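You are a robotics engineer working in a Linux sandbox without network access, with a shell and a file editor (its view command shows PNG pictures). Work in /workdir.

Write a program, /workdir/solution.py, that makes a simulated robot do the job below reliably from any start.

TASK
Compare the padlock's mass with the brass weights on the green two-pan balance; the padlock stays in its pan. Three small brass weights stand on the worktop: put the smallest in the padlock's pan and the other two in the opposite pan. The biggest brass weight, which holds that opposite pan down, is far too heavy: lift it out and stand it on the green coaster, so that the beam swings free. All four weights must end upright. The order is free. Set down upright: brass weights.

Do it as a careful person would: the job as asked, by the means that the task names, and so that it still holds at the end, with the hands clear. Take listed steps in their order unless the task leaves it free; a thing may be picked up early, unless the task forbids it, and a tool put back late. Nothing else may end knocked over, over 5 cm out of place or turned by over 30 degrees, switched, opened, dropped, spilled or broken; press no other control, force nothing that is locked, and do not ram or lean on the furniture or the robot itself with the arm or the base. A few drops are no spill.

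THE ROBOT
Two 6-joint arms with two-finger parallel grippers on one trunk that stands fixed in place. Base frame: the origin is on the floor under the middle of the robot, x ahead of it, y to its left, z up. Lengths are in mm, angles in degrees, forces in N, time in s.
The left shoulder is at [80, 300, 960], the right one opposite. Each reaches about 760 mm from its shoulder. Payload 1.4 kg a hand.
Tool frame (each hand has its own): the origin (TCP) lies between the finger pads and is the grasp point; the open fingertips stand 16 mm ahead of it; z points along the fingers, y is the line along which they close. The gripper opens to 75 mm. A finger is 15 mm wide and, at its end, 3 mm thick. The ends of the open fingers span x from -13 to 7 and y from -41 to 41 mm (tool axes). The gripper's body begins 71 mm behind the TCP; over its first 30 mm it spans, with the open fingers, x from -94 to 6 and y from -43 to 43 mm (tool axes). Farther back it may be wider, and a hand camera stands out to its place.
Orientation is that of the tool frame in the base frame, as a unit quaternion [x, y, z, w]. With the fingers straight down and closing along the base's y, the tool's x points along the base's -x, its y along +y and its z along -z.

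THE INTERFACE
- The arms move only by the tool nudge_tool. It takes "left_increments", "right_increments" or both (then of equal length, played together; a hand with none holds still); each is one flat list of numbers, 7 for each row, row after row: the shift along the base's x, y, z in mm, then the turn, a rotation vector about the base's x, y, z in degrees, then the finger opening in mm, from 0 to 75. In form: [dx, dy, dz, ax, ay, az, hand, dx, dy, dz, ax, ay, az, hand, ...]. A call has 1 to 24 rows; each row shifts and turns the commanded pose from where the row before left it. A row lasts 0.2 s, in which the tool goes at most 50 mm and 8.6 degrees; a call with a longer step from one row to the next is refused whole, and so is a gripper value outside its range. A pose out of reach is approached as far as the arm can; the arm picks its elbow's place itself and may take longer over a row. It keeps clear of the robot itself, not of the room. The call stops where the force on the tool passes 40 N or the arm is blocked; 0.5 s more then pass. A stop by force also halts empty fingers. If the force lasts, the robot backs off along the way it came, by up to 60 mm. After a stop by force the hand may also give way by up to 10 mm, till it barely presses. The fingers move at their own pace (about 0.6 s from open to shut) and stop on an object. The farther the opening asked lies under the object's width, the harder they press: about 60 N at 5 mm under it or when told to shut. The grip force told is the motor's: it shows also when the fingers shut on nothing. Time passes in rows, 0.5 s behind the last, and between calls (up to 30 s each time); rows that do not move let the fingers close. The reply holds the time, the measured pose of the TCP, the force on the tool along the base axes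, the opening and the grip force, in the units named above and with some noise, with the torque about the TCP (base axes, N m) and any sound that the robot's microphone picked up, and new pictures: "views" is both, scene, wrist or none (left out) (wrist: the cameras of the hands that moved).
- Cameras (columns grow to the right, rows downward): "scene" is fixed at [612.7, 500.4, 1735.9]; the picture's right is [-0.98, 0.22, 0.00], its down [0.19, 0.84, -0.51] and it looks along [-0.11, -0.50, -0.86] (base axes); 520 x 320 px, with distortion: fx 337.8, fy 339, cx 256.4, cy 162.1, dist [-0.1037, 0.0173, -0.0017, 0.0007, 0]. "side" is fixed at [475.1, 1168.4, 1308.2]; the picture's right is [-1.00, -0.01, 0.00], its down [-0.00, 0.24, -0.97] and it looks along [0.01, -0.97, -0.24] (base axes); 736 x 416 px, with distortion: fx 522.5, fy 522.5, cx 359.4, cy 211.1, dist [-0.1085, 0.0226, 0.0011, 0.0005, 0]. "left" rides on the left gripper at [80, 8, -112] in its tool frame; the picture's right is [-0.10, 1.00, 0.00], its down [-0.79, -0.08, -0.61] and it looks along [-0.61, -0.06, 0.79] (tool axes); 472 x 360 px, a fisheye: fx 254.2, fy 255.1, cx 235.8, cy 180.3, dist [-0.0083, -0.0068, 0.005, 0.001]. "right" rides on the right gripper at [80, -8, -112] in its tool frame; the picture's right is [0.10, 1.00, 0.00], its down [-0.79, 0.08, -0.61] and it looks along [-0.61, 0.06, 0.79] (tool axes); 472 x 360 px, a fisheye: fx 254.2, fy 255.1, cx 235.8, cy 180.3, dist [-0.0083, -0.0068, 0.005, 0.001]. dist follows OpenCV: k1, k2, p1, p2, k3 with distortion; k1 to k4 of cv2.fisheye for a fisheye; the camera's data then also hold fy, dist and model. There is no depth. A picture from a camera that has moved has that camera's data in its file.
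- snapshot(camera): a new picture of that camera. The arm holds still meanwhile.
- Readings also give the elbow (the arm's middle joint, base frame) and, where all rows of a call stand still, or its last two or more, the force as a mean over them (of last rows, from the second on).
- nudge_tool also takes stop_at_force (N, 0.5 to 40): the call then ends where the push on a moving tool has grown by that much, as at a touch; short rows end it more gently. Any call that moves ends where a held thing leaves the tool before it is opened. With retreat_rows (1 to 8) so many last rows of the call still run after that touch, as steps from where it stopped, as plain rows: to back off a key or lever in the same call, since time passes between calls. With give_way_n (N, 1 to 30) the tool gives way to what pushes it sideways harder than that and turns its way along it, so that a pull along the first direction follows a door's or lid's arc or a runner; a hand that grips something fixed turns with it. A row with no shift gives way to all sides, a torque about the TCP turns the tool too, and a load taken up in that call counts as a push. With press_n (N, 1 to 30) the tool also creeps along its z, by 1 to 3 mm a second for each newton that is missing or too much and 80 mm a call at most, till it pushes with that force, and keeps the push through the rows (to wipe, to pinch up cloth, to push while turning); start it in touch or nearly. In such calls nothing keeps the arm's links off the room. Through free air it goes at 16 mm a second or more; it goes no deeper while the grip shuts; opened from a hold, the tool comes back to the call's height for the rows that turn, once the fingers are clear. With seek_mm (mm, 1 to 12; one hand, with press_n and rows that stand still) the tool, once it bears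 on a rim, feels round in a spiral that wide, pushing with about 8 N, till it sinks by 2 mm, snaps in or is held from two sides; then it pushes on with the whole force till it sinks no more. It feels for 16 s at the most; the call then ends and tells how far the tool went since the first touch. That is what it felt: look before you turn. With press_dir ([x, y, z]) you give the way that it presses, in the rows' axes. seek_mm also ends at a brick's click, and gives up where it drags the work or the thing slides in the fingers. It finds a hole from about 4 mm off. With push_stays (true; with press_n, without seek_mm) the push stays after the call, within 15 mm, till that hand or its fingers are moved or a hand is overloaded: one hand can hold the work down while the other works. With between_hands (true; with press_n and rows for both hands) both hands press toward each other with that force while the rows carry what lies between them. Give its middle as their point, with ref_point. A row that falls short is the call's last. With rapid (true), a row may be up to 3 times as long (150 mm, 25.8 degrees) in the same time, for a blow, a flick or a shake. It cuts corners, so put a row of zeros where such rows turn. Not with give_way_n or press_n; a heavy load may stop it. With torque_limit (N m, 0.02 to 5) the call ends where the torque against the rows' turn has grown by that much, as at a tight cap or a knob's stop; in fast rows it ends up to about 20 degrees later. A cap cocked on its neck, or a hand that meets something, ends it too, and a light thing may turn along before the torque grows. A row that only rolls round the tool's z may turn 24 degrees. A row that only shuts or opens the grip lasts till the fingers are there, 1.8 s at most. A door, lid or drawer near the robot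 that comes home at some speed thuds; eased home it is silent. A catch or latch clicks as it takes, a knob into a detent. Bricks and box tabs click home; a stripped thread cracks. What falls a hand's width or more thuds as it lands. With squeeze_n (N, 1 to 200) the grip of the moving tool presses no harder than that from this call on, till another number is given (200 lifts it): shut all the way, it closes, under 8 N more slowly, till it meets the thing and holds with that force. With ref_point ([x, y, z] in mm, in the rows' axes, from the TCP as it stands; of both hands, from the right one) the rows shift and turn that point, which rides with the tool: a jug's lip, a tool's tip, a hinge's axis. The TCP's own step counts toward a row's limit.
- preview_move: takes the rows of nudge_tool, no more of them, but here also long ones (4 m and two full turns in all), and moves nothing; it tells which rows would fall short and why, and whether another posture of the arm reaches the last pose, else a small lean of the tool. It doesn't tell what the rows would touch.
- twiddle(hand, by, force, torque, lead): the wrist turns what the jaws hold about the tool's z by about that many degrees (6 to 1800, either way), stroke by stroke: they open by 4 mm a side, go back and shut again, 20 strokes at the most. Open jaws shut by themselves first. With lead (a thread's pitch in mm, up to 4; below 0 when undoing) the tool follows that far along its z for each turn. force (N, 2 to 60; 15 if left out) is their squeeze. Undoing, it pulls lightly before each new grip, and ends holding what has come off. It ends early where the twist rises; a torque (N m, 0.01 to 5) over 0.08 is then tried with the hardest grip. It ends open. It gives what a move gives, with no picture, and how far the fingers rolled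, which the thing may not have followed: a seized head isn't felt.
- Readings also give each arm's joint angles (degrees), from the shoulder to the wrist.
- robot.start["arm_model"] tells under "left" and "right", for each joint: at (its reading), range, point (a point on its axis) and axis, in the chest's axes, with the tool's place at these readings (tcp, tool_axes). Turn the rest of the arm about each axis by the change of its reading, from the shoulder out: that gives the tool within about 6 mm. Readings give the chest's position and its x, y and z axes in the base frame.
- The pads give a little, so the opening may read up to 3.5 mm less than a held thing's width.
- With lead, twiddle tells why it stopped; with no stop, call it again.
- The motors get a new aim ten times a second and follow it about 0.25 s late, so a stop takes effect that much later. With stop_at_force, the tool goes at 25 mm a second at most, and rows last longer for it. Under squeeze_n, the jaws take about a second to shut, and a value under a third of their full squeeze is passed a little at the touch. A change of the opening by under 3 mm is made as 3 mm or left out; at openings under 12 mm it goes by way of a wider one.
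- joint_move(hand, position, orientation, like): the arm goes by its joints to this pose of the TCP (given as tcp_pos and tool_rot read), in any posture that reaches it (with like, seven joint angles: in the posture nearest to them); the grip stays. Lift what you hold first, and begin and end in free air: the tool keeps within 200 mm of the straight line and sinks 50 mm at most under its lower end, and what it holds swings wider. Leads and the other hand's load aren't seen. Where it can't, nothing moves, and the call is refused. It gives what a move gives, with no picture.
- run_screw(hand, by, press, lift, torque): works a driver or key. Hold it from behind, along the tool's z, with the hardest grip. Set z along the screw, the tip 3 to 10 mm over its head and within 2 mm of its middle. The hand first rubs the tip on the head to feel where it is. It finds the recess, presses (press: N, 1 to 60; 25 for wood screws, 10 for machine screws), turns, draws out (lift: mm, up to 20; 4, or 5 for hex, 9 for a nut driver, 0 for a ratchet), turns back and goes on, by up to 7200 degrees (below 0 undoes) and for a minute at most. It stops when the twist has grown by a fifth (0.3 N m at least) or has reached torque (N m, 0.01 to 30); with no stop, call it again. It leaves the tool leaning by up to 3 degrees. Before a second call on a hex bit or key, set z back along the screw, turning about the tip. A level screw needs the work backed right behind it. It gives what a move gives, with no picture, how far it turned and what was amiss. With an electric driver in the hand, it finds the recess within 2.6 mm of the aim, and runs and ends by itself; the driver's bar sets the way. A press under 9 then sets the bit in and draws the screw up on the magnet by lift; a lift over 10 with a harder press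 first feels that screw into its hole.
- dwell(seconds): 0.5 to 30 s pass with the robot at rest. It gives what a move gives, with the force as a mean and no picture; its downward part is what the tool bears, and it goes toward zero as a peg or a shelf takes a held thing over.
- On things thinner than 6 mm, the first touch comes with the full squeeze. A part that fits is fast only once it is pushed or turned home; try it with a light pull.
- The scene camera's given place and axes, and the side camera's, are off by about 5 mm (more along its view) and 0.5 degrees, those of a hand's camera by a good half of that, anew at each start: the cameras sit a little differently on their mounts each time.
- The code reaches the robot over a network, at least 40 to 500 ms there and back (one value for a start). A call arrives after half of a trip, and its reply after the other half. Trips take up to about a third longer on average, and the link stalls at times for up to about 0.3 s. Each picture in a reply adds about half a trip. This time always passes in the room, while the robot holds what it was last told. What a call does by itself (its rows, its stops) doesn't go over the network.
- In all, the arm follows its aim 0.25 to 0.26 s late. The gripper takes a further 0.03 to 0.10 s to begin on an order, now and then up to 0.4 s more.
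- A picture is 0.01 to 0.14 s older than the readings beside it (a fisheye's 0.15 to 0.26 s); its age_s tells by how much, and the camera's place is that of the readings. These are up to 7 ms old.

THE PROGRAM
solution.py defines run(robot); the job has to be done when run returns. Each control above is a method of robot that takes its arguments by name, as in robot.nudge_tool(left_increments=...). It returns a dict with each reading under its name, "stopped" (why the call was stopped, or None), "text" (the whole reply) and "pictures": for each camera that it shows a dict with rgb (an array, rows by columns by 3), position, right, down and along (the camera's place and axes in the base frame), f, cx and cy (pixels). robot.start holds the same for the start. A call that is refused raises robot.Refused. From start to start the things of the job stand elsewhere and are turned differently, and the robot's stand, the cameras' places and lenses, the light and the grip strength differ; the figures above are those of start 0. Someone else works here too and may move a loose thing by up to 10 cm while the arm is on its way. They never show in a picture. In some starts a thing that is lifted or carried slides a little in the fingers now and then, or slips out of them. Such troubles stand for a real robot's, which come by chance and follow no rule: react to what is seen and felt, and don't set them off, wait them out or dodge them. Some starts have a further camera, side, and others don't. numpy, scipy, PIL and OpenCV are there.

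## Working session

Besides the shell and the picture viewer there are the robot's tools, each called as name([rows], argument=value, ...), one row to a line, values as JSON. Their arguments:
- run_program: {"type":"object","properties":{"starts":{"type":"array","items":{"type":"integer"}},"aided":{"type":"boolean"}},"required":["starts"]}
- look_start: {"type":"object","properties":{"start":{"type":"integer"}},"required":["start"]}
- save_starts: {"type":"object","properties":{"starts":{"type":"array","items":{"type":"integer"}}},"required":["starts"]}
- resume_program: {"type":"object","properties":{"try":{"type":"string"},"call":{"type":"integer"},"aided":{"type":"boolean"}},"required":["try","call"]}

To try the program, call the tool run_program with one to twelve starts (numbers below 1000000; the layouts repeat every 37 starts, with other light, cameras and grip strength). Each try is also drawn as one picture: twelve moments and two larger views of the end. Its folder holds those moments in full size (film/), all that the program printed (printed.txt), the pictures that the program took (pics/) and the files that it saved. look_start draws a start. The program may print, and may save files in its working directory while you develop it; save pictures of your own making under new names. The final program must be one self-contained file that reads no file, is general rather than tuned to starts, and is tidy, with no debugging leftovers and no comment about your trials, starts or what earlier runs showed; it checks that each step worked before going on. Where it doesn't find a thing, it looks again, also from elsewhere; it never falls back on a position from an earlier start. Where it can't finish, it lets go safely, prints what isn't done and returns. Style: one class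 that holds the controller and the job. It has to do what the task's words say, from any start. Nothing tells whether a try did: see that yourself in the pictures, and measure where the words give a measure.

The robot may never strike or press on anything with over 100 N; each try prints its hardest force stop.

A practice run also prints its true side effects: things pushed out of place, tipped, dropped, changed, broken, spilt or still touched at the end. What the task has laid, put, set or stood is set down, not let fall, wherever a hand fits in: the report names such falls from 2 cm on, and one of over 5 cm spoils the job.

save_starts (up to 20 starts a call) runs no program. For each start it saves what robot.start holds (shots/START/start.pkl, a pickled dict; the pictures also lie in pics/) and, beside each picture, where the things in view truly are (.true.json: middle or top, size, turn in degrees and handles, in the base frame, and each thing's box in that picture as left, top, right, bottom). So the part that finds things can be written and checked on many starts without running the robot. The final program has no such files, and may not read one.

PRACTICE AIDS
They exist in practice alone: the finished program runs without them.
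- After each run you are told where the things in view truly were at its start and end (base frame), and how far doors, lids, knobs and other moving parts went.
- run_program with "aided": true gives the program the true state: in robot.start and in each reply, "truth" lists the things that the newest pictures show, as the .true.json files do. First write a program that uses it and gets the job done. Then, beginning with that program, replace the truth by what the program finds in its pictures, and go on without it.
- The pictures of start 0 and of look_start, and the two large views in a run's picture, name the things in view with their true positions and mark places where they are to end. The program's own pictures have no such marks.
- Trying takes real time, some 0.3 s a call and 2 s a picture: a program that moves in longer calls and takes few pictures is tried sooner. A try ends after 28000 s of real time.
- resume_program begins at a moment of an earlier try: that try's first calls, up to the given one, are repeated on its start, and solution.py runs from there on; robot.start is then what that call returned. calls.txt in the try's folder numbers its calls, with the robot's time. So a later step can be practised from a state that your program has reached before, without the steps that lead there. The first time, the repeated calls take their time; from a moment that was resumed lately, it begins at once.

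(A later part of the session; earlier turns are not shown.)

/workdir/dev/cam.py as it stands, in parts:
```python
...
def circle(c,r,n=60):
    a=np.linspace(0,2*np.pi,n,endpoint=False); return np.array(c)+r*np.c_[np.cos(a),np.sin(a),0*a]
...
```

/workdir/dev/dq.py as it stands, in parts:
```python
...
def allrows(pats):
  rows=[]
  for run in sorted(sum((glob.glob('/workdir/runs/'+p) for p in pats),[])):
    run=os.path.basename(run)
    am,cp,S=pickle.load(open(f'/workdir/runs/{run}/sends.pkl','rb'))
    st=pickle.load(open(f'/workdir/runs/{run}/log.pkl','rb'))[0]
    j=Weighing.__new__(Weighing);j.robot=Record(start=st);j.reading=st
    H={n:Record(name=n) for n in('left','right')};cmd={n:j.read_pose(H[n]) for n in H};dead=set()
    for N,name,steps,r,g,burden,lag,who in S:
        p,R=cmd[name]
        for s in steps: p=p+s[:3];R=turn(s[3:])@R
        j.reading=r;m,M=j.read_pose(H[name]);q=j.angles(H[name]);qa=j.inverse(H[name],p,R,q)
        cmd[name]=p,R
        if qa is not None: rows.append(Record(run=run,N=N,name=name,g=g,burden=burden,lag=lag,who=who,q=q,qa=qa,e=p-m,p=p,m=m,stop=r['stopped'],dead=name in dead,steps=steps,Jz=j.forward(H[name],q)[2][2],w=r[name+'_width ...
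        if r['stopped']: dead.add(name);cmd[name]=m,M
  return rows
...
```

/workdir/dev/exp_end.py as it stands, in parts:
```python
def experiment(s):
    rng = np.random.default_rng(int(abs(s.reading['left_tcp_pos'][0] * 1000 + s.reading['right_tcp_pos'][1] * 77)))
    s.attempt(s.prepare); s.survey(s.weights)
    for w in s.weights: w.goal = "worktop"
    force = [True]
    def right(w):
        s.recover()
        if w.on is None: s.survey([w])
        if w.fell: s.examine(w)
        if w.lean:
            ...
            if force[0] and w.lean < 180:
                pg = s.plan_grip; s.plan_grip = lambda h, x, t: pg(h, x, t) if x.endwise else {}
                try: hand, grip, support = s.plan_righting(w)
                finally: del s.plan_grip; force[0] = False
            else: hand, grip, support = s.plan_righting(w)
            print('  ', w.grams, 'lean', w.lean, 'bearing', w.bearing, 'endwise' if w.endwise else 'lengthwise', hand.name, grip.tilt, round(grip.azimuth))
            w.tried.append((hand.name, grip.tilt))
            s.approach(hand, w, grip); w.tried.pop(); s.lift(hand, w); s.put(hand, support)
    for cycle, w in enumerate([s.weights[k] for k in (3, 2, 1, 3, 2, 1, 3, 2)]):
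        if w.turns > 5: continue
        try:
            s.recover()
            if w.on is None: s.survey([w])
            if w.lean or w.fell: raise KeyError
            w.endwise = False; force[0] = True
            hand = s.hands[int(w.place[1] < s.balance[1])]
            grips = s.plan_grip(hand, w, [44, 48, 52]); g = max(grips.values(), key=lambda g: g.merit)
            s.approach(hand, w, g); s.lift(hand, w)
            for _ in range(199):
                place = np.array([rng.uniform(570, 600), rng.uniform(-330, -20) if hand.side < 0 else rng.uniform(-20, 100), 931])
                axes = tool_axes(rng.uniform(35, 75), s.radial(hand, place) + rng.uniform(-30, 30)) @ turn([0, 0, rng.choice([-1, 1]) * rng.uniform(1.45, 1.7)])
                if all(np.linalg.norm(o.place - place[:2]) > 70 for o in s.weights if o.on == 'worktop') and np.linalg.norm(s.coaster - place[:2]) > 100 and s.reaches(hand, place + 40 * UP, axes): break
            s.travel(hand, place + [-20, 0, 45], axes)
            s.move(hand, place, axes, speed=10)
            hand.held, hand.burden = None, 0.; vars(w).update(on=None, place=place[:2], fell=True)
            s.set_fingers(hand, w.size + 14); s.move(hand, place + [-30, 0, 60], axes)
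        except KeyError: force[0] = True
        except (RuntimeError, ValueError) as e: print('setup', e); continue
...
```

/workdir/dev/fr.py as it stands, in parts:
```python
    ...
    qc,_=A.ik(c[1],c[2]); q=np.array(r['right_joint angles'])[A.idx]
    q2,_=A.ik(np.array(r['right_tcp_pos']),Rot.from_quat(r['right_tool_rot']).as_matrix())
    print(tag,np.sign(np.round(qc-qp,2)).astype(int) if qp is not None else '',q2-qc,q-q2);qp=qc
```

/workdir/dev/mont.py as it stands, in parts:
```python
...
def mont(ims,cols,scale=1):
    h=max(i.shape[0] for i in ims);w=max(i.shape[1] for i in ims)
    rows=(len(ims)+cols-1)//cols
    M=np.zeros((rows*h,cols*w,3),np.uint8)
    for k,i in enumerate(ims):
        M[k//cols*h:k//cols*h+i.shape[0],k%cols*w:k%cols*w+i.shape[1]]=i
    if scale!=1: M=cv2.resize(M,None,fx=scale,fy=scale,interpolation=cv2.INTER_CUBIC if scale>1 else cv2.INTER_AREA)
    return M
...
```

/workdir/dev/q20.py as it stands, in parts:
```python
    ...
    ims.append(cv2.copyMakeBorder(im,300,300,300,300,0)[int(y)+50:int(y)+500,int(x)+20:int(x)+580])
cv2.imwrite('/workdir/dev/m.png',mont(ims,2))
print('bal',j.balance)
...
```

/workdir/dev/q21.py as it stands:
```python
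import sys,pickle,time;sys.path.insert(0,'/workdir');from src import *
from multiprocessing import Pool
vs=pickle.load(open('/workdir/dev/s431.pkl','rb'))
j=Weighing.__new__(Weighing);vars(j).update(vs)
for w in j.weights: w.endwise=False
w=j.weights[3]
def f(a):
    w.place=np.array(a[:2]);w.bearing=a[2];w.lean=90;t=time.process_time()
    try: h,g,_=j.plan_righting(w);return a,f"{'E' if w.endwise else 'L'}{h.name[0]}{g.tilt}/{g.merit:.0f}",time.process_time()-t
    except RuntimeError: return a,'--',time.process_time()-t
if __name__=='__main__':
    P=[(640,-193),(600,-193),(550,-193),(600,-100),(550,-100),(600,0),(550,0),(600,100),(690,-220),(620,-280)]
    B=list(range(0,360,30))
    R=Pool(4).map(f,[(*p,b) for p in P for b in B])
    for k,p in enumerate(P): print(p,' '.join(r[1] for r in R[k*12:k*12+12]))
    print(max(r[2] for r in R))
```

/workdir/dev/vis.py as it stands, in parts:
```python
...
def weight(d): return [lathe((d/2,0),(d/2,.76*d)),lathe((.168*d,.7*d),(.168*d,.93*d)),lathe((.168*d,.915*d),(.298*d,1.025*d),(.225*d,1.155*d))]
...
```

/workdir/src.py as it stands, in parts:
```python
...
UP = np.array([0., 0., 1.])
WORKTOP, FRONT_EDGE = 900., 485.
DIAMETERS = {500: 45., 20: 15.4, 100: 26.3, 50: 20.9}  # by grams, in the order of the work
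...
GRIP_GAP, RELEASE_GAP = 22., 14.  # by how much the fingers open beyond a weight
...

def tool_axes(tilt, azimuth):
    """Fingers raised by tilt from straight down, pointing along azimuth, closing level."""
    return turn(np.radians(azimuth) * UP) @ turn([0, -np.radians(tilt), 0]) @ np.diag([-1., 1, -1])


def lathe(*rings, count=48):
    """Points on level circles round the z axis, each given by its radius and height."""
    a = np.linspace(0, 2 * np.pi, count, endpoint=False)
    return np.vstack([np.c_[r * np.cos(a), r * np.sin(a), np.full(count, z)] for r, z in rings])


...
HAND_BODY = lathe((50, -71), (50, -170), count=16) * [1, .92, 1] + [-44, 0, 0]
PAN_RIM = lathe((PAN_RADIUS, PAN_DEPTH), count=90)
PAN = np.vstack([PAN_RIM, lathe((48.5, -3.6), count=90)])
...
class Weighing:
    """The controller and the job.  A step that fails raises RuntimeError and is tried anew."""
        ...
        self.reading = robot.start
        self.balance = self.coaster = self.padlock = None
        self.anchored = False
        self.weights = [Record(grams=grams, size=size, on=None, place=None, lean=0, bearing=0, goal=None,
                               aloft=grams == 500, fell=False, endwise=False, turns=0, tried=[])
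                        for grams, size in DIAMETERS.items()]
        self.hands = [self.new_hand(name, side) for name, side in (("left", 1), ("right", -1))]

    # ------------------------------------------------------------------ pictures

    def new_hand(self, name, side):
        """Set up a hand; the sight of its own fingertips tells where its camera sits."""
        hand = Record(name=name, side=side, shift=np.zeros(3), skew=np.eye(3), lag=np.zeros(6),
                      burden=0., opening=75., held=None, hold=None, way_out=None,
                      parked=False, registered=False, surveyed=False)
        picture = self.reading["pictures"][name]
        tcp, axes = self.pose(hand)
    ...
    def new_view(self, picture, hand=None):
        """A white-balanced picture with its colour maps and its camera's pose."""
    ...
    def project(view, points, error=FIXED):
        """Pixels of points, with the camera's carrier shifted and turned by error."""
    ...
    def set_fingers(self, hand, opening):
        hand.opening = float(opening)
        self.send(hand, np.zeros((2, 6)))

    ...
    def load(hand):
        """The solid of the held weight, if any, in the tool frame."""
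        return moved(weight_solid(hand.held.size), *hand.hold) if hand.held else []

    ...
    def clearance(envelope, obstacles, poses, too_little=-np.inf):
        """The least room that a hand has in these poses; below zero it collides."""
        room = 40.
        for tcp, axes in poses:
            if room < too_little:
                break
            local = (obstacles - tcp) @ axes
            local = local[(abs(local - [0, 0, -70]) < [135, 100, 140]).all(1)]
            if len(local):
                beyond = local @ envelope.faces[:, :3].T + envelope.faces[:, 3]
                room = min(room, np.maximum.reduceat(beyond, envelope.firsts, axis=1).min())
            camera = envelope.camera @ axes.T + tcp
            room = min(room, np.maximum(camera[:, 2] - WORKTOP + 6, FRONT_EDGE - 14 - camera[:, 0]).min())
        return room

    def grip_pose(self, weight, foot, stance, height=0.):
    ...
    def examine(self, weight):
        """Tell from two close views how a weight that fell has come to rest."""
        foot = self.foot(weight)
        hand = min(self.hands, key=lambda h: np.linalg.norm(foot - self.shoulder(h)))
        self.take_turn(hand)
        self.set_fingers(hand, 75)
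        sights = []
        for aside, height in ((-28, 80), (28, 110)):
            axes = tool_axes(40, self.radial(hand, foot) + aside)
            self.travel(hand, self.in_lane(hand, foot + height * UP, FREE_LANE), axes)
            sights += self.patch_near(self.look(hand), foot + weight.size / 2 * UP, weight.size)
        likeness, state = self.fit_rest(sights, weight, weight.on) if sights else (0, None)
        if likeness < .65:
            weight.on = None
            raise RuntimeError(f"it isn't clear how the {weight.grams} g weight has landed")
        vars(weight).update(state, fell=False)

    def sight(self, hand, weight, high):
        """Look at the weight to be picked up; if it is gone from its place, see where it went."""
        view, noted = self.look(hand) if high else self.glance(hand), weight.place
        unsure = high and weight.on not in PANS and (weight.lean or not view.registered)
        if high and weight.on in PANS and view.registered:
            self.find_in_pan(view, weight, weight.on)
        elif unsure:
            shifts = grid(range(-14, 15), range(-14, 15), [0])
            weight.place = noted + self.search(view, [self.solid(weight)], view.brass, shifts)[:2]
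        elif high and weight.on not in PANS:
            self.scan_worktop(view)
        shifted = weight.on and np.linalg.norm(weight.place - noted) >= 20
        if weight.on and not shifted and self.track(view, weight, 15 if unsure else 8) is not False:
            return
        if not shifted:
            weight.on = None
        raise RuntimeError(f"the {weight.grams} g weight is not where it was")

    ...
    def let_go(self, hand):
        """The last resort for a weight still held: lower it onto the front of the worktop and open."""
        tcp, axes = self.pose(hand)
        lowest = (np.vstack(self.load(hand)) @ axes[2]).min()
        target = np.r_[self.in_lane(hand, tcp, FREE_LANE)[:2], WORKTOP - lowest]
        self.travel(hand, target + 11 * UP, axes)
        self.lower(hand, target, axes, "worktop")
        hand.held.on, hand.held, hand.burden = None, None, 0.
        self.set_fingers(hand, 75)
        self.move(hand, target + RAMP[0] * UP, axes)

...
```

```bash
cd /workdir && cp dev/final_v10.py solution.py && md5sum solution.py && cp src.py dev/src_v11a.py
for r in 046_start425 046_start427 046_start434; do echo "== $r"; L=runs/$r/log.txt; for n in $(grep -n "!! move" $L | cut -d: -f1); do head -n $n $L | grep -E "^(plan_righting|examine \[)" | tail -2 | cut -c1-90 | tr '\n' '|'; echo; sed -n "$((n-5)),$((n-1))p" $L | grep -E "move|#|EASED" | grep -vE "glance|look" | cut -c1-100; done; done
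```

```text
e5a277e03aa9d1fbf890f4c6831cb19c  solution.py
== 046_start425
examine [0.56, 0.53] [576.1 -8.2] lean90 b340|plan_righting 20 right t44 az69 sl0.5 m7.8|
 move [545.4 -363.4 999. ]
  #258 594s glide r 23 [543.6 -330.8 1010.6] w 16.5 f [-2. 8. -0.] 
  #259 596s glide r 4 [547.1 -334.2 1009.3] w 16.5 f [2. 10. 2.] 
  #260 597s glide r 4 [548. -335.5 1006.4] w 16.5 f [4. 12. 1.] 
examine [0.56, 0.53] [576.1 -8.2] lean90 b340|plan_righting 20 right t44 az69 sl0.5 m7.8|
 move [546.1 -362.8 999.2]
  #262 602s glide r 5 [547.7 -337.6 1005.1] w 16.5 f [2. 20. 4.] 
  #263 604s glide r 4 [547.6 -338.9 1004.7] w 16.5 f [2. 24. 5.] 
  #264 606s glide r 3 [547.8 -339.8 1004.6] w 16.5 f [7. 23. 7.] 
examine [0.56, 0.53] [576.1 -8.2] lean90 b340|plan_righting 20 right t44 az69 sl0.5 m7.8|
  !! move RuntimeError("the right hand doesn't get where it is sent")
move [517. -337.3 930.1]
 #265 608s glide r 9 [546.9 -339.7 990.7] w 16.5 f [2. 30. 20.] 
 #266 610s glide r 6 [545.9 -330.  974.1] w 16.5 f [2. 0. -0.] stopped in row 3 (right hand): the fo
examine [0.56, 0.53] [576.1 -8.2] lean90 b340|plan_righting 20 right t44 az69 sl0.5 m7.8|
 move [546.9 -362.4 998.9]
  #268 614s glide r 6 [540.2 -330.9 994.5] w 16.5 f [-2. 10. -6.] 
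  #269 616s glide r 4 [544.9 -334.2 995.1] w 16.5 f [8. 9. -4.] 
  #270 618s glide r 4 [545.6 -335.2 994.8] w 16.5 f [9. 10. -3.] 
examine [0.56, 0.53] [576.1 -8.2] lean90 b340|plan_righting 20 right t44 az69 sl0.5 m7.8|
#280 637s set_fingers r 2 [504. -335.9 917.5] w 74.6 f [-1. 13. 12.] 
move [517. -333.2 998.7]
 #281 639s glide r 7 [500.2 -336.2 937. ] w 74.9 f [-4. 12. -8.] 
 #282 641s glide r 5 [506.3 -335.2 976. ] w 74.9 f [5. 9. -5.] 
 #283 643s glide r 3 [508. -335.2 983.8] w 74.9 f [-1. 10. -8.] 
== 046_start427
examine [0.5, 0.42] [627.2 -43.4] lean90 b180|plan_righting 100 left t56 az-6 sl0.5 m-1.0|
 move [623.9 -40.9 924.6]
  #160 347s glide l 5 [618.7 -39.8 935.1] w 47.9 f [-5. 1. 5.] 
  #161 349s glide l 4 [618.6 -40.2 934.4] w 47.9 f [-9. 2. 8.] 
  #162 351s eases_off l 4 [618.1 -40.2 934.7] w 47.9 f [3. -4. 5.] 
  EASED [12.8  0.9 -23.3]
examine [0.51, 0.15, 0.2, 0.38] [601.7 57.6] lean90 b220|plan_righting 50 left t56 az-36 sl0.5 m1.4|
 move [598.7 51.3 922.3]
  #698 1452s glide l 6 [600.7 46.5 932. ] w 42.5 f [-9. 3. 3.] 
  #699 1454s eases_off l 4 [598.8 45.7 933.6] w 42.8 f [-7. 3. 0.] 
  EASED [-0.2  1.9 -22.7]
== 046_start434
examine [0.57, 0.5] [626.6 -10.7] lean90 b70|plan_righting 50 right t56 az67 sl0.5 m-5.8|
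 move [620.3 -20.6 934.3]
  #81 169s glide r 5 [624.2 -16.6 945.5] w 43.0 f [-0. -0. 3.] 
  #82 170s eases_off r 4 [625.7 -16.4 946.3] w 43.0 f [-8. -2. -1.] 
  EASED [-5.9 -3.2 -19.8]
plan_righting 50 right t56 az67 sl0.5 m-5.8|plan_righting 50 right t52 az52 sl0.5 m-4.8|
 move [622.7 -19.7 923. ]
  #94 192s glide r 6 [612.2 -15.6 919.7] w 42.7 f [-11. -3.  1.] 
  #95 194s eases_off r 4 [611.4 -13.8 917.3] w 42.7 f [10. 4. 4.] 
  EASED [21. -10.8 -7.5]
plan_righting 50 right t52 az52 sl0.5 m-4.8|plan_righting 50 right t48 az52 sl0.5 m-7.1|
 move [618.2 -10.4 923.5]
  #106 212s glide r 6 [611.5 -3.9 929.1] w 42.7 f [-9. -4. 6.] 
  #107 213s eases_off r 4 [610.  -1.4 929.1] w 42.7 f [3. 1. 5.] 
  EASED [14.8 -4.7 -18.4]
plan_righting 50 right t56 az68 sl0.5 m-3.7|plan_righting 50 right t48 az52 sl0.5 m-5.3|
 move [617.1 -12.3 923.5]
  #137 261s glide r 6 [610.6 -12.6 938.4] w 42.7 f [-10. -5.  3.] 
  #138 263s eases_off r 4 [610.2 -10.8 934.8] w 43.0 f [5. 2. 2.] 
  EASED [11.2  3.4 -22.3]
```

```bash
cd /workdir && L=runs/046_start425/log.txt; n=$(grep -n "#258 " $L | cut -d: -f1); sed -n "$((n-4)),$((n))p" $L | grep choose | cut -c1-100
cat > dev/q22.py <<'E'
import sys,pickle,numpy as np,cv2
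sys.path.insert(0,'/workdir');sys.path.insert(0,'/workdir/dev');from src import *;from mont import mont
np.set_printoptions(precision=0,suppress=True,linewidth=170)
am,chest,S=pickle.load(open('/workdir/runs/046_start425/sends.pkl','rb'))
for s in S:
    if s[0] in (258,264,266,281):
        r=s[3];A=Rotation.from_quat(r['right_tool_rot']).as_matrix();t=np.array(r['right_tcp_pos'])
        print(s[0],t,'z',(A[:,2]*100),'elbow',r['right_elbow'],'back250',t-250*A[:,2])
arm=am['right'];A=np.array(arm['tool_axes']).T
print([(np.array(p)-arm['tcp'])@A for p in arm['point']])
ims=[]
for run in ('046_start425','046_start434'):
    start=pickle.load(open(f'/workdir/runs/{run}/log.pkl','rb'))[0]
    j=Weighing(Record(start=start));v=j.new_view(start['pictures']['scene'])
    im=cv2.resize(start['pictures']['scene']['rgb'][:,:,::-1],None,fx=2.4,fy=2.4,interpolation=cv2.INTER_CUBIC)
    for y in (-400,-450,-500,-550,-600):
        P=(j.project(v,np.c_[np.arange(480,1100,40),np.full(16,y),np.full(16,900)])+.5)*2.4
        for p in P: cv2.circle(im,tuple(p.astype(int)),1,(0,0,255),-1)
        cv2.putText(im,str(y),tuple((P[0]+[6,4]).astype(int)),0,.4,(0,0,255),1)
    ims.append(im[120:480,200:900])
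cv2.imwrite('/workdir/dev/m.png',mont(ims,2))
E
python3 dev/q22.py
```

```text
 choose_setting t44 az54 sl0.5 m6.6 [562. -325.]
258 [ 538. -329. 1011.] z [ 37.  66. -66.] elbow [236.0, -346.9, 1169.1] back250 [ 445. -493. 1174.]
264 [ 542. -338. 1005.] z [ 40.  61. -68.] elbow [232.0, -345.9, 1172.1] back250 [ 442. -491. 1175.]
266 [ 541. -328.  974.] z [ 47.  63. -62.] elbow [200.0, -336.0, 1193.1] back250 [ 423. -485. 1129.]
281 [ 495. -334.  937.] z [ 31.  63. -71.] elbow [213.1, -343.9, 1184.1] back250 [ 417. -492. 1115.]
[array([337.,   1., -35.]), array([317.,   1., -76.]), array([317.,   1., -76.]), array([ 198.,    2., -311.]), array([ -44.,    0., -240.]), array([ -84.,   -0., -166.]), array([ -44.,    0., -131.])]
```

View /workdir/dev/m.png

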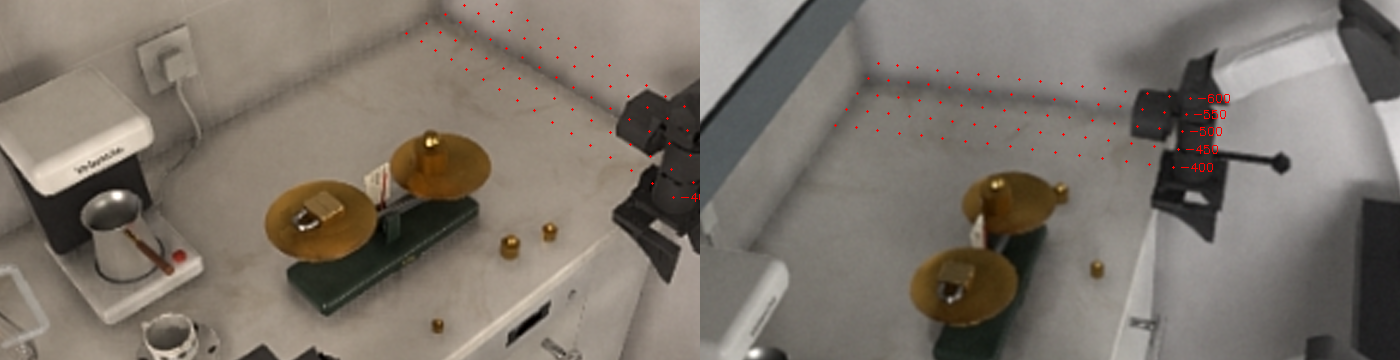

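```bash
cd /workdir && python3 - <<'E'
import sys;sys.path.insert(0,'dev');from sub import *
sub('WORKTOP, FRONT_EDGE = 900., 485.','WORKTOP, FRONT_EDGE, SIDE_WALL = 900., 485., -500.',
'''PAN_RIM = lathe(''','''WRIST, WRIST_RADIUS = np.array([-44., 0, -240]), 48.
PAN_RIM = lathe(''',
'''FRONT_EDGE - 14 - camera[:, 0]).min())
''','''FRONT_EDGE - 14 - camera[:, 0]).min())
            room = min(room, min(camera[:, 1].min(), (tcp + axes @ WRIST)[1] - WRIST_RADIUS) - SIDE_WALL)
''',
'''        if not shifted:
            weight.on = None
''','''        if not shifted:
            weight.on, weight.fell = None, weight.aloft
''',
'''            weight.on = None
            self.set_fingers(hand, weight.size + GRIP_GAP)
''','''            weight.on, weight.fell = None, weight.aloft
            self.set_fingers(hand, weight.size + GRIP_GAP)
''',
'''        hand.held.on, hand.held, hand.burden = None, None, 0.
''','''        vars(hand.held).update(on=None, fell=True)
        hand.held, hand.burden = None, 0.
''')
s=open('dev/exp_end.py').read()
s=s.replace("(3, 2, 1, 3, 2, 1, 3, 2)","(3, 2, 1, 3, 1)").replace("rng.uniform(570, 600)","rng.uniform(555, 580)")
open('dev/exp_end.py','w').write(s)
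E
awk 'length>110' src.py; cp src.py dev/src_v11b.py; OMP_NUM_THREADS=1 timeout 400 python3 dev/q21.py; cat dev/q10.py | head -30; cat src.py dev/hook.py dev/exp_end.py > solution.py && python -m py_compile solution.py && echo ok
```

```text
(640, -193) Lr56/4 Lr52/5 Lr52/9 Lr52/-4 Er52/4 Lr56/-2 Lr56/4 Lr52/5 Lr52/9 Lr52/-4 Er52/6 Lr56/-2
(600, -193) Lr48/11 Lr44/11 Lr44/9 Lr44/-3 Lr48/6 Lr36/10 Lr48/11 Lr44/11 Lr44/9 Lr44/-3 Lr48/6 Lr32/9
(550, -193) Lr20/10 Lr20/8 Lr28/9 Lr40/3 Ll56/9 Ll80/11 Lr80/11 Lr80/11 Lr32/9 Lr40/3 Ll56/9 Lr20/9
(600, -100) Lr56/9 Lr56/3 Lr56/-4 Er56/10 Ll56/-1 Ll56/4 Lr56/9 Lr56/3 Lr56/-4 Er56/9 Ll56/-1 Ll56/4
(550, -100) Lr36/10 Lr40/11 Lr32/9 Lr48/7 Ll48/10 Ll80/11 Lr80/10 Lr80/11 Lr32/9 Lr48/7 Ll48/10 Ll44/11
(600, 0) Ll44/10 Lr44/12 Lr48/10 El44/10 Ll44/9 Ll40/12 Ll44/10 Lr44/12 Lr48/10 El44/10 Ll44/9 Ll40/12
(550, 0) Ll36/10 Lr36/12 Lr36/10 Lr52/8 Ll36/10 Ll80/12 Ll80/10 Lr80/12 Lr36/10 Lr52/8 Ll36/10 Ll32/12
(600, 100) Ll56/10 Lr56/6 Lr56/-4 El52/10 Ll56/-1 Ll52/7 Ll56/10 Lr56/6 Lr56/-4 El56/10 Ll56/-1 Ll52/7
(690, -220) Lr52/11 Lr52/10 Lr56/1 Er52/9 Er52/9 Lr52/-2 Lr52/11 Lr52/10 Lr56/1 Er48/11 Er52/10 Lr52/-2
(620, -280) Lr32/12 Lr32/10 Lr44/8 Er32/12 Lr52/8 Lr32/10 Lr32/12 Lr32/10 Lr44/8 Er32/12 Lr52/8 Lr32/10
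1.6388927100000004
import sys,pickle,time,glob,json,numpy as np
sys.path.insert(0,'/workdir/dev');from lk import *
import re
for run in sys.argv[1:]:
    t=open(f'/workdir/runs/{run}/log.txt').read();D=load(run)
    for m in re.finditer(r'plan (\d+) (\w+ t\d+ az\S+) sl\S+ (m\S+ \w+).*\napproach.*\n(?:.*\n)*? glance #(\d+)',t):
        j,h=state(D,int(m[4]));w=[w for w in j.weights if w.grams==int(m[1])][0];w.tried=[];t0=time.time()
        H,g,s=j.plan(w);print(run[-3:],m[1],m[2],m[3],'->',H.name,f't{g.tilt} az{g.azimuth:.0f} h{g.higher} m{g.merit:.1f}',s,f'{time.time()-t0:.0f}s')
ok
```

run_program(starts=[425,433], aided=true)

```text
start 425: the program ran to its end; ended at 1024 s after 444 calls; force stops 0; side effects: weight tipped; picture: runs/047_start425/film.png
truly, at the start (base frame, mm): 20 g brass weight middle [533.0, 42.0, 909.0], turned -71.0 degrees; left balance pan top [680.0, 99.0, 1012.0], turned -90.0 degrees; 100 g brass weight middle [562.0, -119.0, 915.0], turned 116.0 degrees; right balance pan top [680.0, -99.0, 980.0], turned -90.0 degrees; 50 g brass weight middle [546.0, -181.0, 912.0], turned -106.0 degrees; 500 g brass weight middle [700.0, -99.0, 1006.0], turned 0.0 degrees; green coaster middle [549.0, 320.0, 902.0], turned -105.0 degrees; dishwasher start button middle [508.0, -212.0, 783.0], slid to -0.0 (shut 0.0, open 2.0); dishwasher power button middle [508.0, 126.0, 783.0], slid to -0.0 (shut 0.0, open 2.0); dishwasher program dial middle [499.0, 67.0, 789.0], turned to 0.0 degrees (shut 0.0, open 240.0); black patterned coffee saucer middle [713.0, 310.0, 908.0], turned 0.0 degrees; black patterned coffee cup middle [720.0, 313.0, 931.0], turned 19.0 degrees; right balance pan middle [680.0, -99.0, 982.0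], turned to -9.0 degrees (shut -12.0, open 12.0); left balance pan middle [680.0, 99.0, 1013.0], turned to -9.0 degrees (shut -12.0, open 12.0); padlock middle [695.0, 96.0, 1019.0], turned 0.0 degrees; two-pan balance middle [680.0, 0.0, 967.0], turned -90.0 degrees
truly, at the end (base frame, mm): 20 g brass weight middle [572.0, -174.0, 909.0], turned 92.0 degrees; left balance pan top [683.0, 99.0, 1012.0], turned -88.0 degrees; 100 g brass weight middle [538.0, -274.0, 915.0], turned -130.0 degrees; right balance pan top [691.0, -98.0, 980.0], turned -88.0 degrees; 50 g brass weight middle [630.0, -53.0, 910.0], turned -97.0 degrees; 500 g brass weight middle [711.0, -97.0, 1006.0], turned 2.0 degrees; green coaster middle [549.0, 320.0, 902.0], turned -105.0 degrees; right balance pan middle [691.0, -98.0, 982.0], turned to -9.0 degrees (shut -12.0, open 12.0); dishwasher start button middle [508.0, -212.0, 783.0], slid to -0.0 (shut 0.0, open 2.0); balance beam middle [687.0, 0.0, 965.0], turned to 9.0 degrees (shut -9.0, open 9.0); two-pan balance middle [687.0, 0.0, 967.0], turned -88.0 degrees; padlock middle [698.0, 97.0, 1019.0], turned 2.0 degrees; left balance pan middle [683.0, 99.0, 1013.0], turned to -9.0 degrees (shut -12.0, open 12.0); dishwasher program dial middle [499.0, 67.0, 789.0], turned to 0.0 degrees (shut 0.0, open 240.0); black patterned coffee cup middle [720.0, 313.0, 931.0], turned 19.0 degrees; dishwasher power button middle [508.0, 126.0, 783.0], slid to -0.0 (shut 0.0, open 2.0)
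truly, parts that move: dishwasher start button slides from 0 (shut) to 2 (open) mm: -0 at the start, -0 to -0 on the way, -0 at the end; dishwasher power button slides from 0 (shut) to 2 (open) mm: -0 at the start, -0 to -0 on the way, -0 at the end; dishwasher program dial turns from 0 (shut) to 240 (open) degrees: 0 at the start, 0 to 0 on the way, 0 at the end; right balance pan turns from -12 (shut) to 12 (open) degrees: -9 at the start, -9 to -9 on the way, -9 at the end; left balance pan turns from -12 (shut) to 12 (open) degrees: -9 at the start, -9 to -9 on the way, -9 at the end; balance beam turns from -9 (shut) to 9 (open) degrees: 9 at the start, 9 to 9 on the way, 9 at the end; right balance pan turns from -12 (shut) to 12 (open) degrees: -9 at the start, -9 to -9 on the way, -9 at the end; left balance pan turns from -12 (shut) to 12 (open) degrees: -9 at the start, -9 to -9 on the way, -9 at the end
0 50 stands after 0
   100 lean 90 bearing 90 endwise right 56 7
Trouble: the fingers don't get round the 100 g weight.
   100 lean 90 bearing 90 endwise right 56 7
   100 lean 90 bearing 40 lengthwise right 16 33
1 100 stands after 3
2 20 stands after 0
Trouble: neither hand can pick up the fallen 50 g weight.
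   50 lean 90 bearing 170 lengthwise left 56 -20
Trouble: the 50 g weight is not where it was.
   50 lean 90 bearing 170 lengthwise right 56 -17
Trouble: the fingers don't get round the 50 g weight.
   50 lean 90 bearing 170 lengthwise left 56 -20
Trouble: the 50 g weight is not where it was.
   50 lean 90 bearing 170 lengthwise right 56 -17
Trouble: the fingers don't get round the 50 g weight.
   50 lean 90 bearing 170 lengthwise right 48 -2
Trouble: the right hand doesn't get where it is sent.
   20 lean 90 bearing 130 endwise right 52 41
   20 lean 90 bearing 50 lengthwise right 24 39
4 20 stands after 2

start 433: the program ran to its end; ended at 1015 s after 541 calls; force stops 0; side effects: weight tipped; weight tipped; weight on the floor; weight was dropped, not set down; picture: runs/047_start433/film.png
truly, at the start (base frame, mm): 20 g brass weight middle [561.0, 33.0, 909.0], turned -143.0 degrees; left balance pan top [680.0, 99.0, 1012.0], turned -90.0 degrees; 100 g brass weight middle [511.0, -183.0, 915.0], turned 18.0 degrees; right balance pan top [680.0, -99.0, 980.0], turned -90.0 degrees; 50 g brass weight middle [560.0, -159.0, 912.0], turned -114.0 degrees; 500 g brass weight middle [700.0, -99.0, 1006.0], turned 0.0 degrees; green coaster middle [554.0, 178.0, 902.0], turned -85.0 degrees; dishwasher start button middle [508.0, -212.0, 783.0], slid to -0.0 (shut 0.0, open 2.0); dishwasher power button middle [508.0, 126.0, 783.0], slid to -0.0 (shut 0.0, open 2.0); dishwasher program dial middle [499.0, 67.0, 789.0], turned to 0.0 degrees (shut 0.0, open 240.0); black patterned coffee saucer middle [713.0, 310.0, 908.0], turned 0.0 degrees; black patterned coffee cup middle [720.0, 313.0, 931.0], turned 19.0 degrees; right balance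 pan middle [680.0, -99.0, 982.0], turned to -9.0 degrees (shut -12.0, open 12.0); left balance pan middle [680.0, 99.0, 1013.0], turned to -9.0 degrees (shut -12.0, open 12.0); padlock middle [695.0, 96.0, 1019.0], turned 0.0 degrees; two-pan balance middle [680.0, 0.0, 967.0], turned -90.0 degrees
truly, at the end (base frame, mm): 20 g brass weight middle [526.0, -123.0, 908.0], turned -39.0 degrees; left balance pan top [688.0, 99.0, 1012.0], turned -92.0 degrees; 100 g brass weight middle [535.0, -266.0, 915.0], turned 108.0 degrees; right balance pan top [682.0, -98.0, 980.0], turned -92.0 degrees; 50 g brass weight middle [394.0, -110.0, 10.0], turned -156.0 degrees; 500 g brass weight middle [702.0, -99.0, 1006.0], turned -2.0 degrees; green coaster middle [554.0, 178.0, 902.0], turned -85.0 degrees; right balance pan middle [682.0, -98.0, 982.0], turned to -9.0 degrees (shut -12.0, open 12.0); balance beam middle [685.0, 1.0, 965.0], turned to 9.0 degrees (shut -9.0, open 9.0); two-pan balance middle [685.0, 1.0, 967.0], turned -92.0 degrees; dishwasher start button middle [508.0, -212.0, 783.0], slid to -0.0 (shut 0.0, open 2.0); dishwasher program dial middle [499.0, 67.0, 789.0], turned to 0.0 degrees (shut 0.0, open 240.0); left balance pan middle [688.0, 99.0, 1013.0], turned to -9.0 degrees (shut -12.0, open 12.0); padlock middle [704.0, 96.0, 1019.0], turned -2.0 degrees; dishwasher power button middle [508.0, 126.0, 783.0], slid to -0.0 (shut 0.0, open 2.0); black patterned coffee cup middle [720.0, 313.0, 931.0], turned 19.0 degrees
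truly, parts that move: dishwasher start button slides from 0 (shut) to 2 (open) mm: -0 at the start, -0 to -0 on the way, -0 at the end; dishwasher power button slides from 0 (shut) to 2 (open) mm: -0 at the start, -0 to -0 on the way, -0 at the end; dishwasher program dial turns from 0 (shut) to 240 (open) degrees: 0 at the start, 0 to 0 on the way, 0 at the end; right balance pan turns from -12 (shut) to 12 (open) degrees: -9 at the start, -9 to -9 on the way, -9 at the end; left balance pan turns from -12 (shut) to 12 (open) degrees: -9 at the start, -9 to -9 on the way, -9 at the end; balance beam turns from -9 (shut) to 9 (open) degrees: 9 at the start, 9 to 9 on the way, 9 at the end; coffee machine button slides from 0 (shut) to 3 (open) mm: -0 at the start, -0 to -0 on the way, -0 at the end; corner drawer slides from 0 (shut) to 379 (open) mm: 0 at the start, 0 to 0 on the way, 0 at the end
   50 lean 90 bearing 300 endwise right 44 21
Trouble: the fingers didn't close on the 50 g weight.
   50 lean 90 bearing 280 endwise right 36 9
   50 lean 90 bearing 210 lengthwise right 80 25
Trouble: the 50 g weight slipped out.
Trouble: not found: 50 g weight.
Trouble: not found: 50 g weight.
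   100 lean 90 bearing 170 endwise right 56 74
   100 lean 90 bearing 40 lengthwise right 16 30
1 100 stands after 2
   20 lean 90 bearing 220 endwise left 36 -42
   20 lean 90 bearing 220 lengthwise left 80 42
2 20 stands after 2
   20 lean 90 bearing 280 endwise right 56 21
Trouble: the fingers don't get round the 20 g weight.
   20 lean 90 bearing 280 endwise left 56 4
Trouble: the 20 g weight is not where it was.
   20 lean 90 bearing 280 endwise right 56 21
Trouble: the 20 g weight is not where it was.
   20 lean 90 bearing 280 endwise left 56 19
Trouble: the fingers don't get round the 20 g weight.
   20 lean 90 bearing 280 endwise left 48 4
Trouble: the 20 g weight is not where it was.
   20 lean 90 bearing 280 endwise right 56 21
```

```bash
cd /workdir && cp dev/final_v10.py solution.py && md5sum solution.py && cmp src.py dev/src_v11b.py
L=runs/047_start433/log.txt; grep -E "^(plan_righting|examine \[)|!! (approach|lift|put)" $L | sed -E 's/examine \[[^]]*\]/examine/; s/RuntimeError//' | cut -c1-90
echo; n=$(grep -n "left the tool" $L | head -1 | cut -d: -f1); sed -n "$((n-12)),$((n))p" $L | grep -E "#|choose|hold" | sed 's/ T 20:.* 50:/ T 50:/; s/ 500:.*//' | cut -c1-110
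echo; n=$(grep -n "!! approach.*20 g weight is not where" $L | head -1 | cut -d: -f1); sed -n "$((n-12)),$((n))p" $L | grep -vE "^ *move" | sed 's/ 100:.*//' | cut -c1-110
```

```text
e5a277e03aa9d1fbf890f4c6831cb19c  solution.py
examine [631.4 -206.3] lean90 b300
plan_righting 50 right t44 az21 sl0.5 m10.2
 !! lift ("the fingers didn't close on the 50 g weight")
examine [625.2 -207.1] lean90 b280
plan_righting 50 right t36 az9 sl0.5 m11.7
examine [527.7 -301.1] lean90 b210
plan_righting 50 right t80 az25 sl0.5 m10.0
 !! put ('the 50 g weight slipped out')
examine [592.2 60.5] lean90 b170
plan_righting 100 right t56 az74 sl0.5 m5.1
examine [536.7 -259.5] lean90 b40
plan_righting 100 right t16 az30 sl0.5 m9.1
examine [538.2 -271.7] lean0 b0
examine [564.5  4. ] lean90 b220
plan_righting 20 left t36 az-42 sl0.5 m10.4
examine [527.6 320. ] lean90 b220
plan_righting 20 left t80 az42 sl0.5 m9.5
examine [531.4 324.6] lean0 b0
examine [631.5 75.8] lean90 b280
plan_righting 20 right t56 az21 sl1.2 m-3.5
 !! approach ("the fingers don't get round the 20 g weight")
plan_righting 20 left t56 az4 sl1.2 m-6.8
 !! approach ('the 20 g weight is not where it was')
examine [630.8 75.5] lean90 b280
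plan_righting 20 right t56 az21 sl1.2 m-3.5
 !! approach ('the 20 g weight is not where it was')
examine [631.  75.6] lean90 b280
plan_righting 20 left t56 az19 sl1.2 m-4.4
 !! approach ("the fingers don't get round the 20 g weight")
plan_righting 20 left t48 az4 sl0.5 m-9.9
 !! approach ('the 20 g weight is not where it was')
examine [630.6 75.9] lean90 b280
plan_righting 20 right t56 az21 sl1.2 m-3.0

 glance #117 r T 50:524,-297,898,90
 #118 208s set_fingers r 2 [520.2 -306.2 915.7] w 19.0 f [-3. -0. 1.] 
  #119 209s glide r 6 [520.3 -306.6 925.9] w 19.0 f [-0. 0. -3.] 
 #120 212s glide r 8 [519.6 -307.6 963.7] w 19.0 f [-0. -0. -4.] 
 glance #121 r T 50:525,-299,945,90
 measure_hold [0.78] [0.6 0.2 21.4] up-10.1
 choose_setting t20 az0 sl0.5 m11.6 [532. -300.]
  #122 215s glide r 19 [521.3 -304.3 984.1] w 0.0 f [-0. 0. 0.] stopped in row 7 (right hand): the held thing 

 #442 834s glide r 16 [544.9 42. 988.8] w 37.1 f [5. 3. 0.] 
 #443 835s glide r 3 [538.5 42.7 989.1] w 37.1 f [-0. -0. -2.] 
plan_righting 20 left t56 az4 sl1.2 m-6.8
approach left 20
  #444 841s glide r 23 [369.8 -349.2 1055.2] w 37.1 f [-0. 1. -3.] 
 #445 842s set_fingers l 2 [369.7 350.3 1046.3] w 37.1 f [2. -0. 1.] 
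  #446 846s glide l 19 [532.4 69.7 997.6] w 37.1 f [-4. 3. -1.] 
 glance #447 l T 20:627,77,898,90
 look #447 l True 0.56/1 sh[2.3 -1.8 1. ] sk[-0.8 0.5 -1.6] sw16.0
 track False [0.42] 20 [628.4 75.9] shz1.0
 !! approach RuntimeError('the 20 g weight is not where it was')
```

```bash
cd /workdir; md5sum solution.py src.py dev/final_v10.py dev/src_v11b.py; awk 'length>110' src.py | wc -l; wc -l src.py; diff solution.py src.py | head -250
```

```text
e5a277e03aa9d1fbf890f4c6831cb19c  solution.py
791c2b376efaa635bd0b6877e04739d0  src.py
e5a277e03aa9d1fbf890f4c6831cb19c  dev/final_v10.py
791c2b376efaa635bd0b6877e04739d0  dev/src_v11b.py
0
1389 src.py
16c16
< WORKTOP, FRONT_EDGE = 900., 485.
---
> WORKTOP, FRONT_EDGE, SIDE_WALL = 900., 485., -500.
103a104
> WRIST, WRIST_RADIUS = np.array([-44., 0, -240]), 48.
120c121
<                                aloft=grams == 500, fell=False, turns=0, tried=[])
---
>                                aloft=grams == 500, fell=False, endwise=False, turns=0, tried=[])
765a767,770
>         start, start_axes = self.pose(hand)
>         swing = turn_vector(axes @ start_axes.T)
>         if np.linalg.norm(swing) > 1.7:  # too wide a turn for one call
>             self.glide(hand, [((start + tcp) / 2, turn(swing / 2) @ start_axes)], speed)
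849a855
>             room = min(room, min(camera[:, 1].min(), (tcp + axes @ WRIST)[1] - WRIST_RADIUS) - SIDE_WALL)
857a864
>         corner += .2 * weight.size * weight.endwise * heading(weight.bearing)
870a878
>         best_aside = 60 * (weight.endwise and weight.on == "hand")  # so that it lies ready for the next grip
880c888
<                 cost = abs(aside) / 18 + slope / 2 + 70 * higher ** 2
---
>                 cost = abs(abs(aside) - best_aside) / 18 + slope / 2 + 70 * higher ** 2
883c891,892
<                     cost += (abs((stance.azimuth - weight.bearing + 90) % 180 - 90) / 9) ** 2
---
>                     askew = stance.azimuth - weight.bearing + 90 * weight.endwise
>                     cost += (((askew + 90) % 180 - 90) / 9) ** 2
977c986,989
<         """The hand and grip that can turn a fallen weight farthest toward upright."""
---
>         """The hand and grip that can turn a fallen weight farthest toward upright.
> 
>         One that can hardly be gripped along its length is taken by its ends and laid down anew.
>         """
979c991,992
<         for hand in self.hands:
---
>         for endwise, hand in product([False] + [True] * (weight.lean < 180), self.hands):
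>             weight.endwise = endwise
983,984c996,997
<                 cost = self.grip_cost(hand, weight, grip) + np.clip(lean, 24, 44) / 2 + max(0, lean - 100) / 4
<                 options.append((grip.merit - cost, hand, grip, "worktop"))
---
>                 cost = 36 if endwise else np.clip(lean, 24, 44) / 2 + max(0, lean - 100) / 4
>                 options.append((grip.merit - cost - self.grip_cost(hand, weight, grip), endwise, hand, grip))
987c1000,1001
<         return max(options, key=lambda option: option[0])[1:]
---
>         _, weight.endwise, hand, grip = max(options, key=lambda option: option[0])
>         return hand, grip, "worktop"
1148c1162
<             weight.on = None
---
>             weight.on, weight.fell = None, weight.aloft
1182c1196
<             weight.on = None
---
>             weight.on, weight.fell = None, weight.aloft
1186c1200
<         azimuth = hand.way_out.azimuth
---
>         azimuth = hand.way_out.azimuth + 90 * weight.endwise
1189c1203,1205
<         hand.hold = (base - tcp) @ axes * [1, 0, 1], axes.T @ weight_axes
---
>         base, weight_axes = (base - tcp) @ axes, axes.T @ weight_axes
>         base[1] = -.58 * weight.size * weight_axes[1, 2] * weight.endwise  # the fingers centre it
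>         hand.hold = base, weight_axes
1215c1231
<         upright = self.nearest_tilt(np.degrees(np.arctan2(-up[0], -up[2])))
---
>         upright = 44 if hand.held.endwise else self.nearest_tilt(np.degrees(np.arctan2(-up[0], -up[2])))
1293c1309,1310
<         hand.held.on, hand.held, hand.burden = None, None, 0.
---
>         vars(hand.held).update(on=None, fell=True)
>         hand.held, hand.burden = None, 0.
1321a1339
>             weight.endwise = False
```

```bash
cd /workdir; cp src.py solution.py; python -c "import ast;ast.parse(open('solution.py').read());print('ok')"; md5sum solution.py; grep -n "open(\|truth\|pickle\|imwrite\|\.save" solution.py
```

```text
ok
791c2b376efaa635bd0b6877e04739d0  solution.py
```

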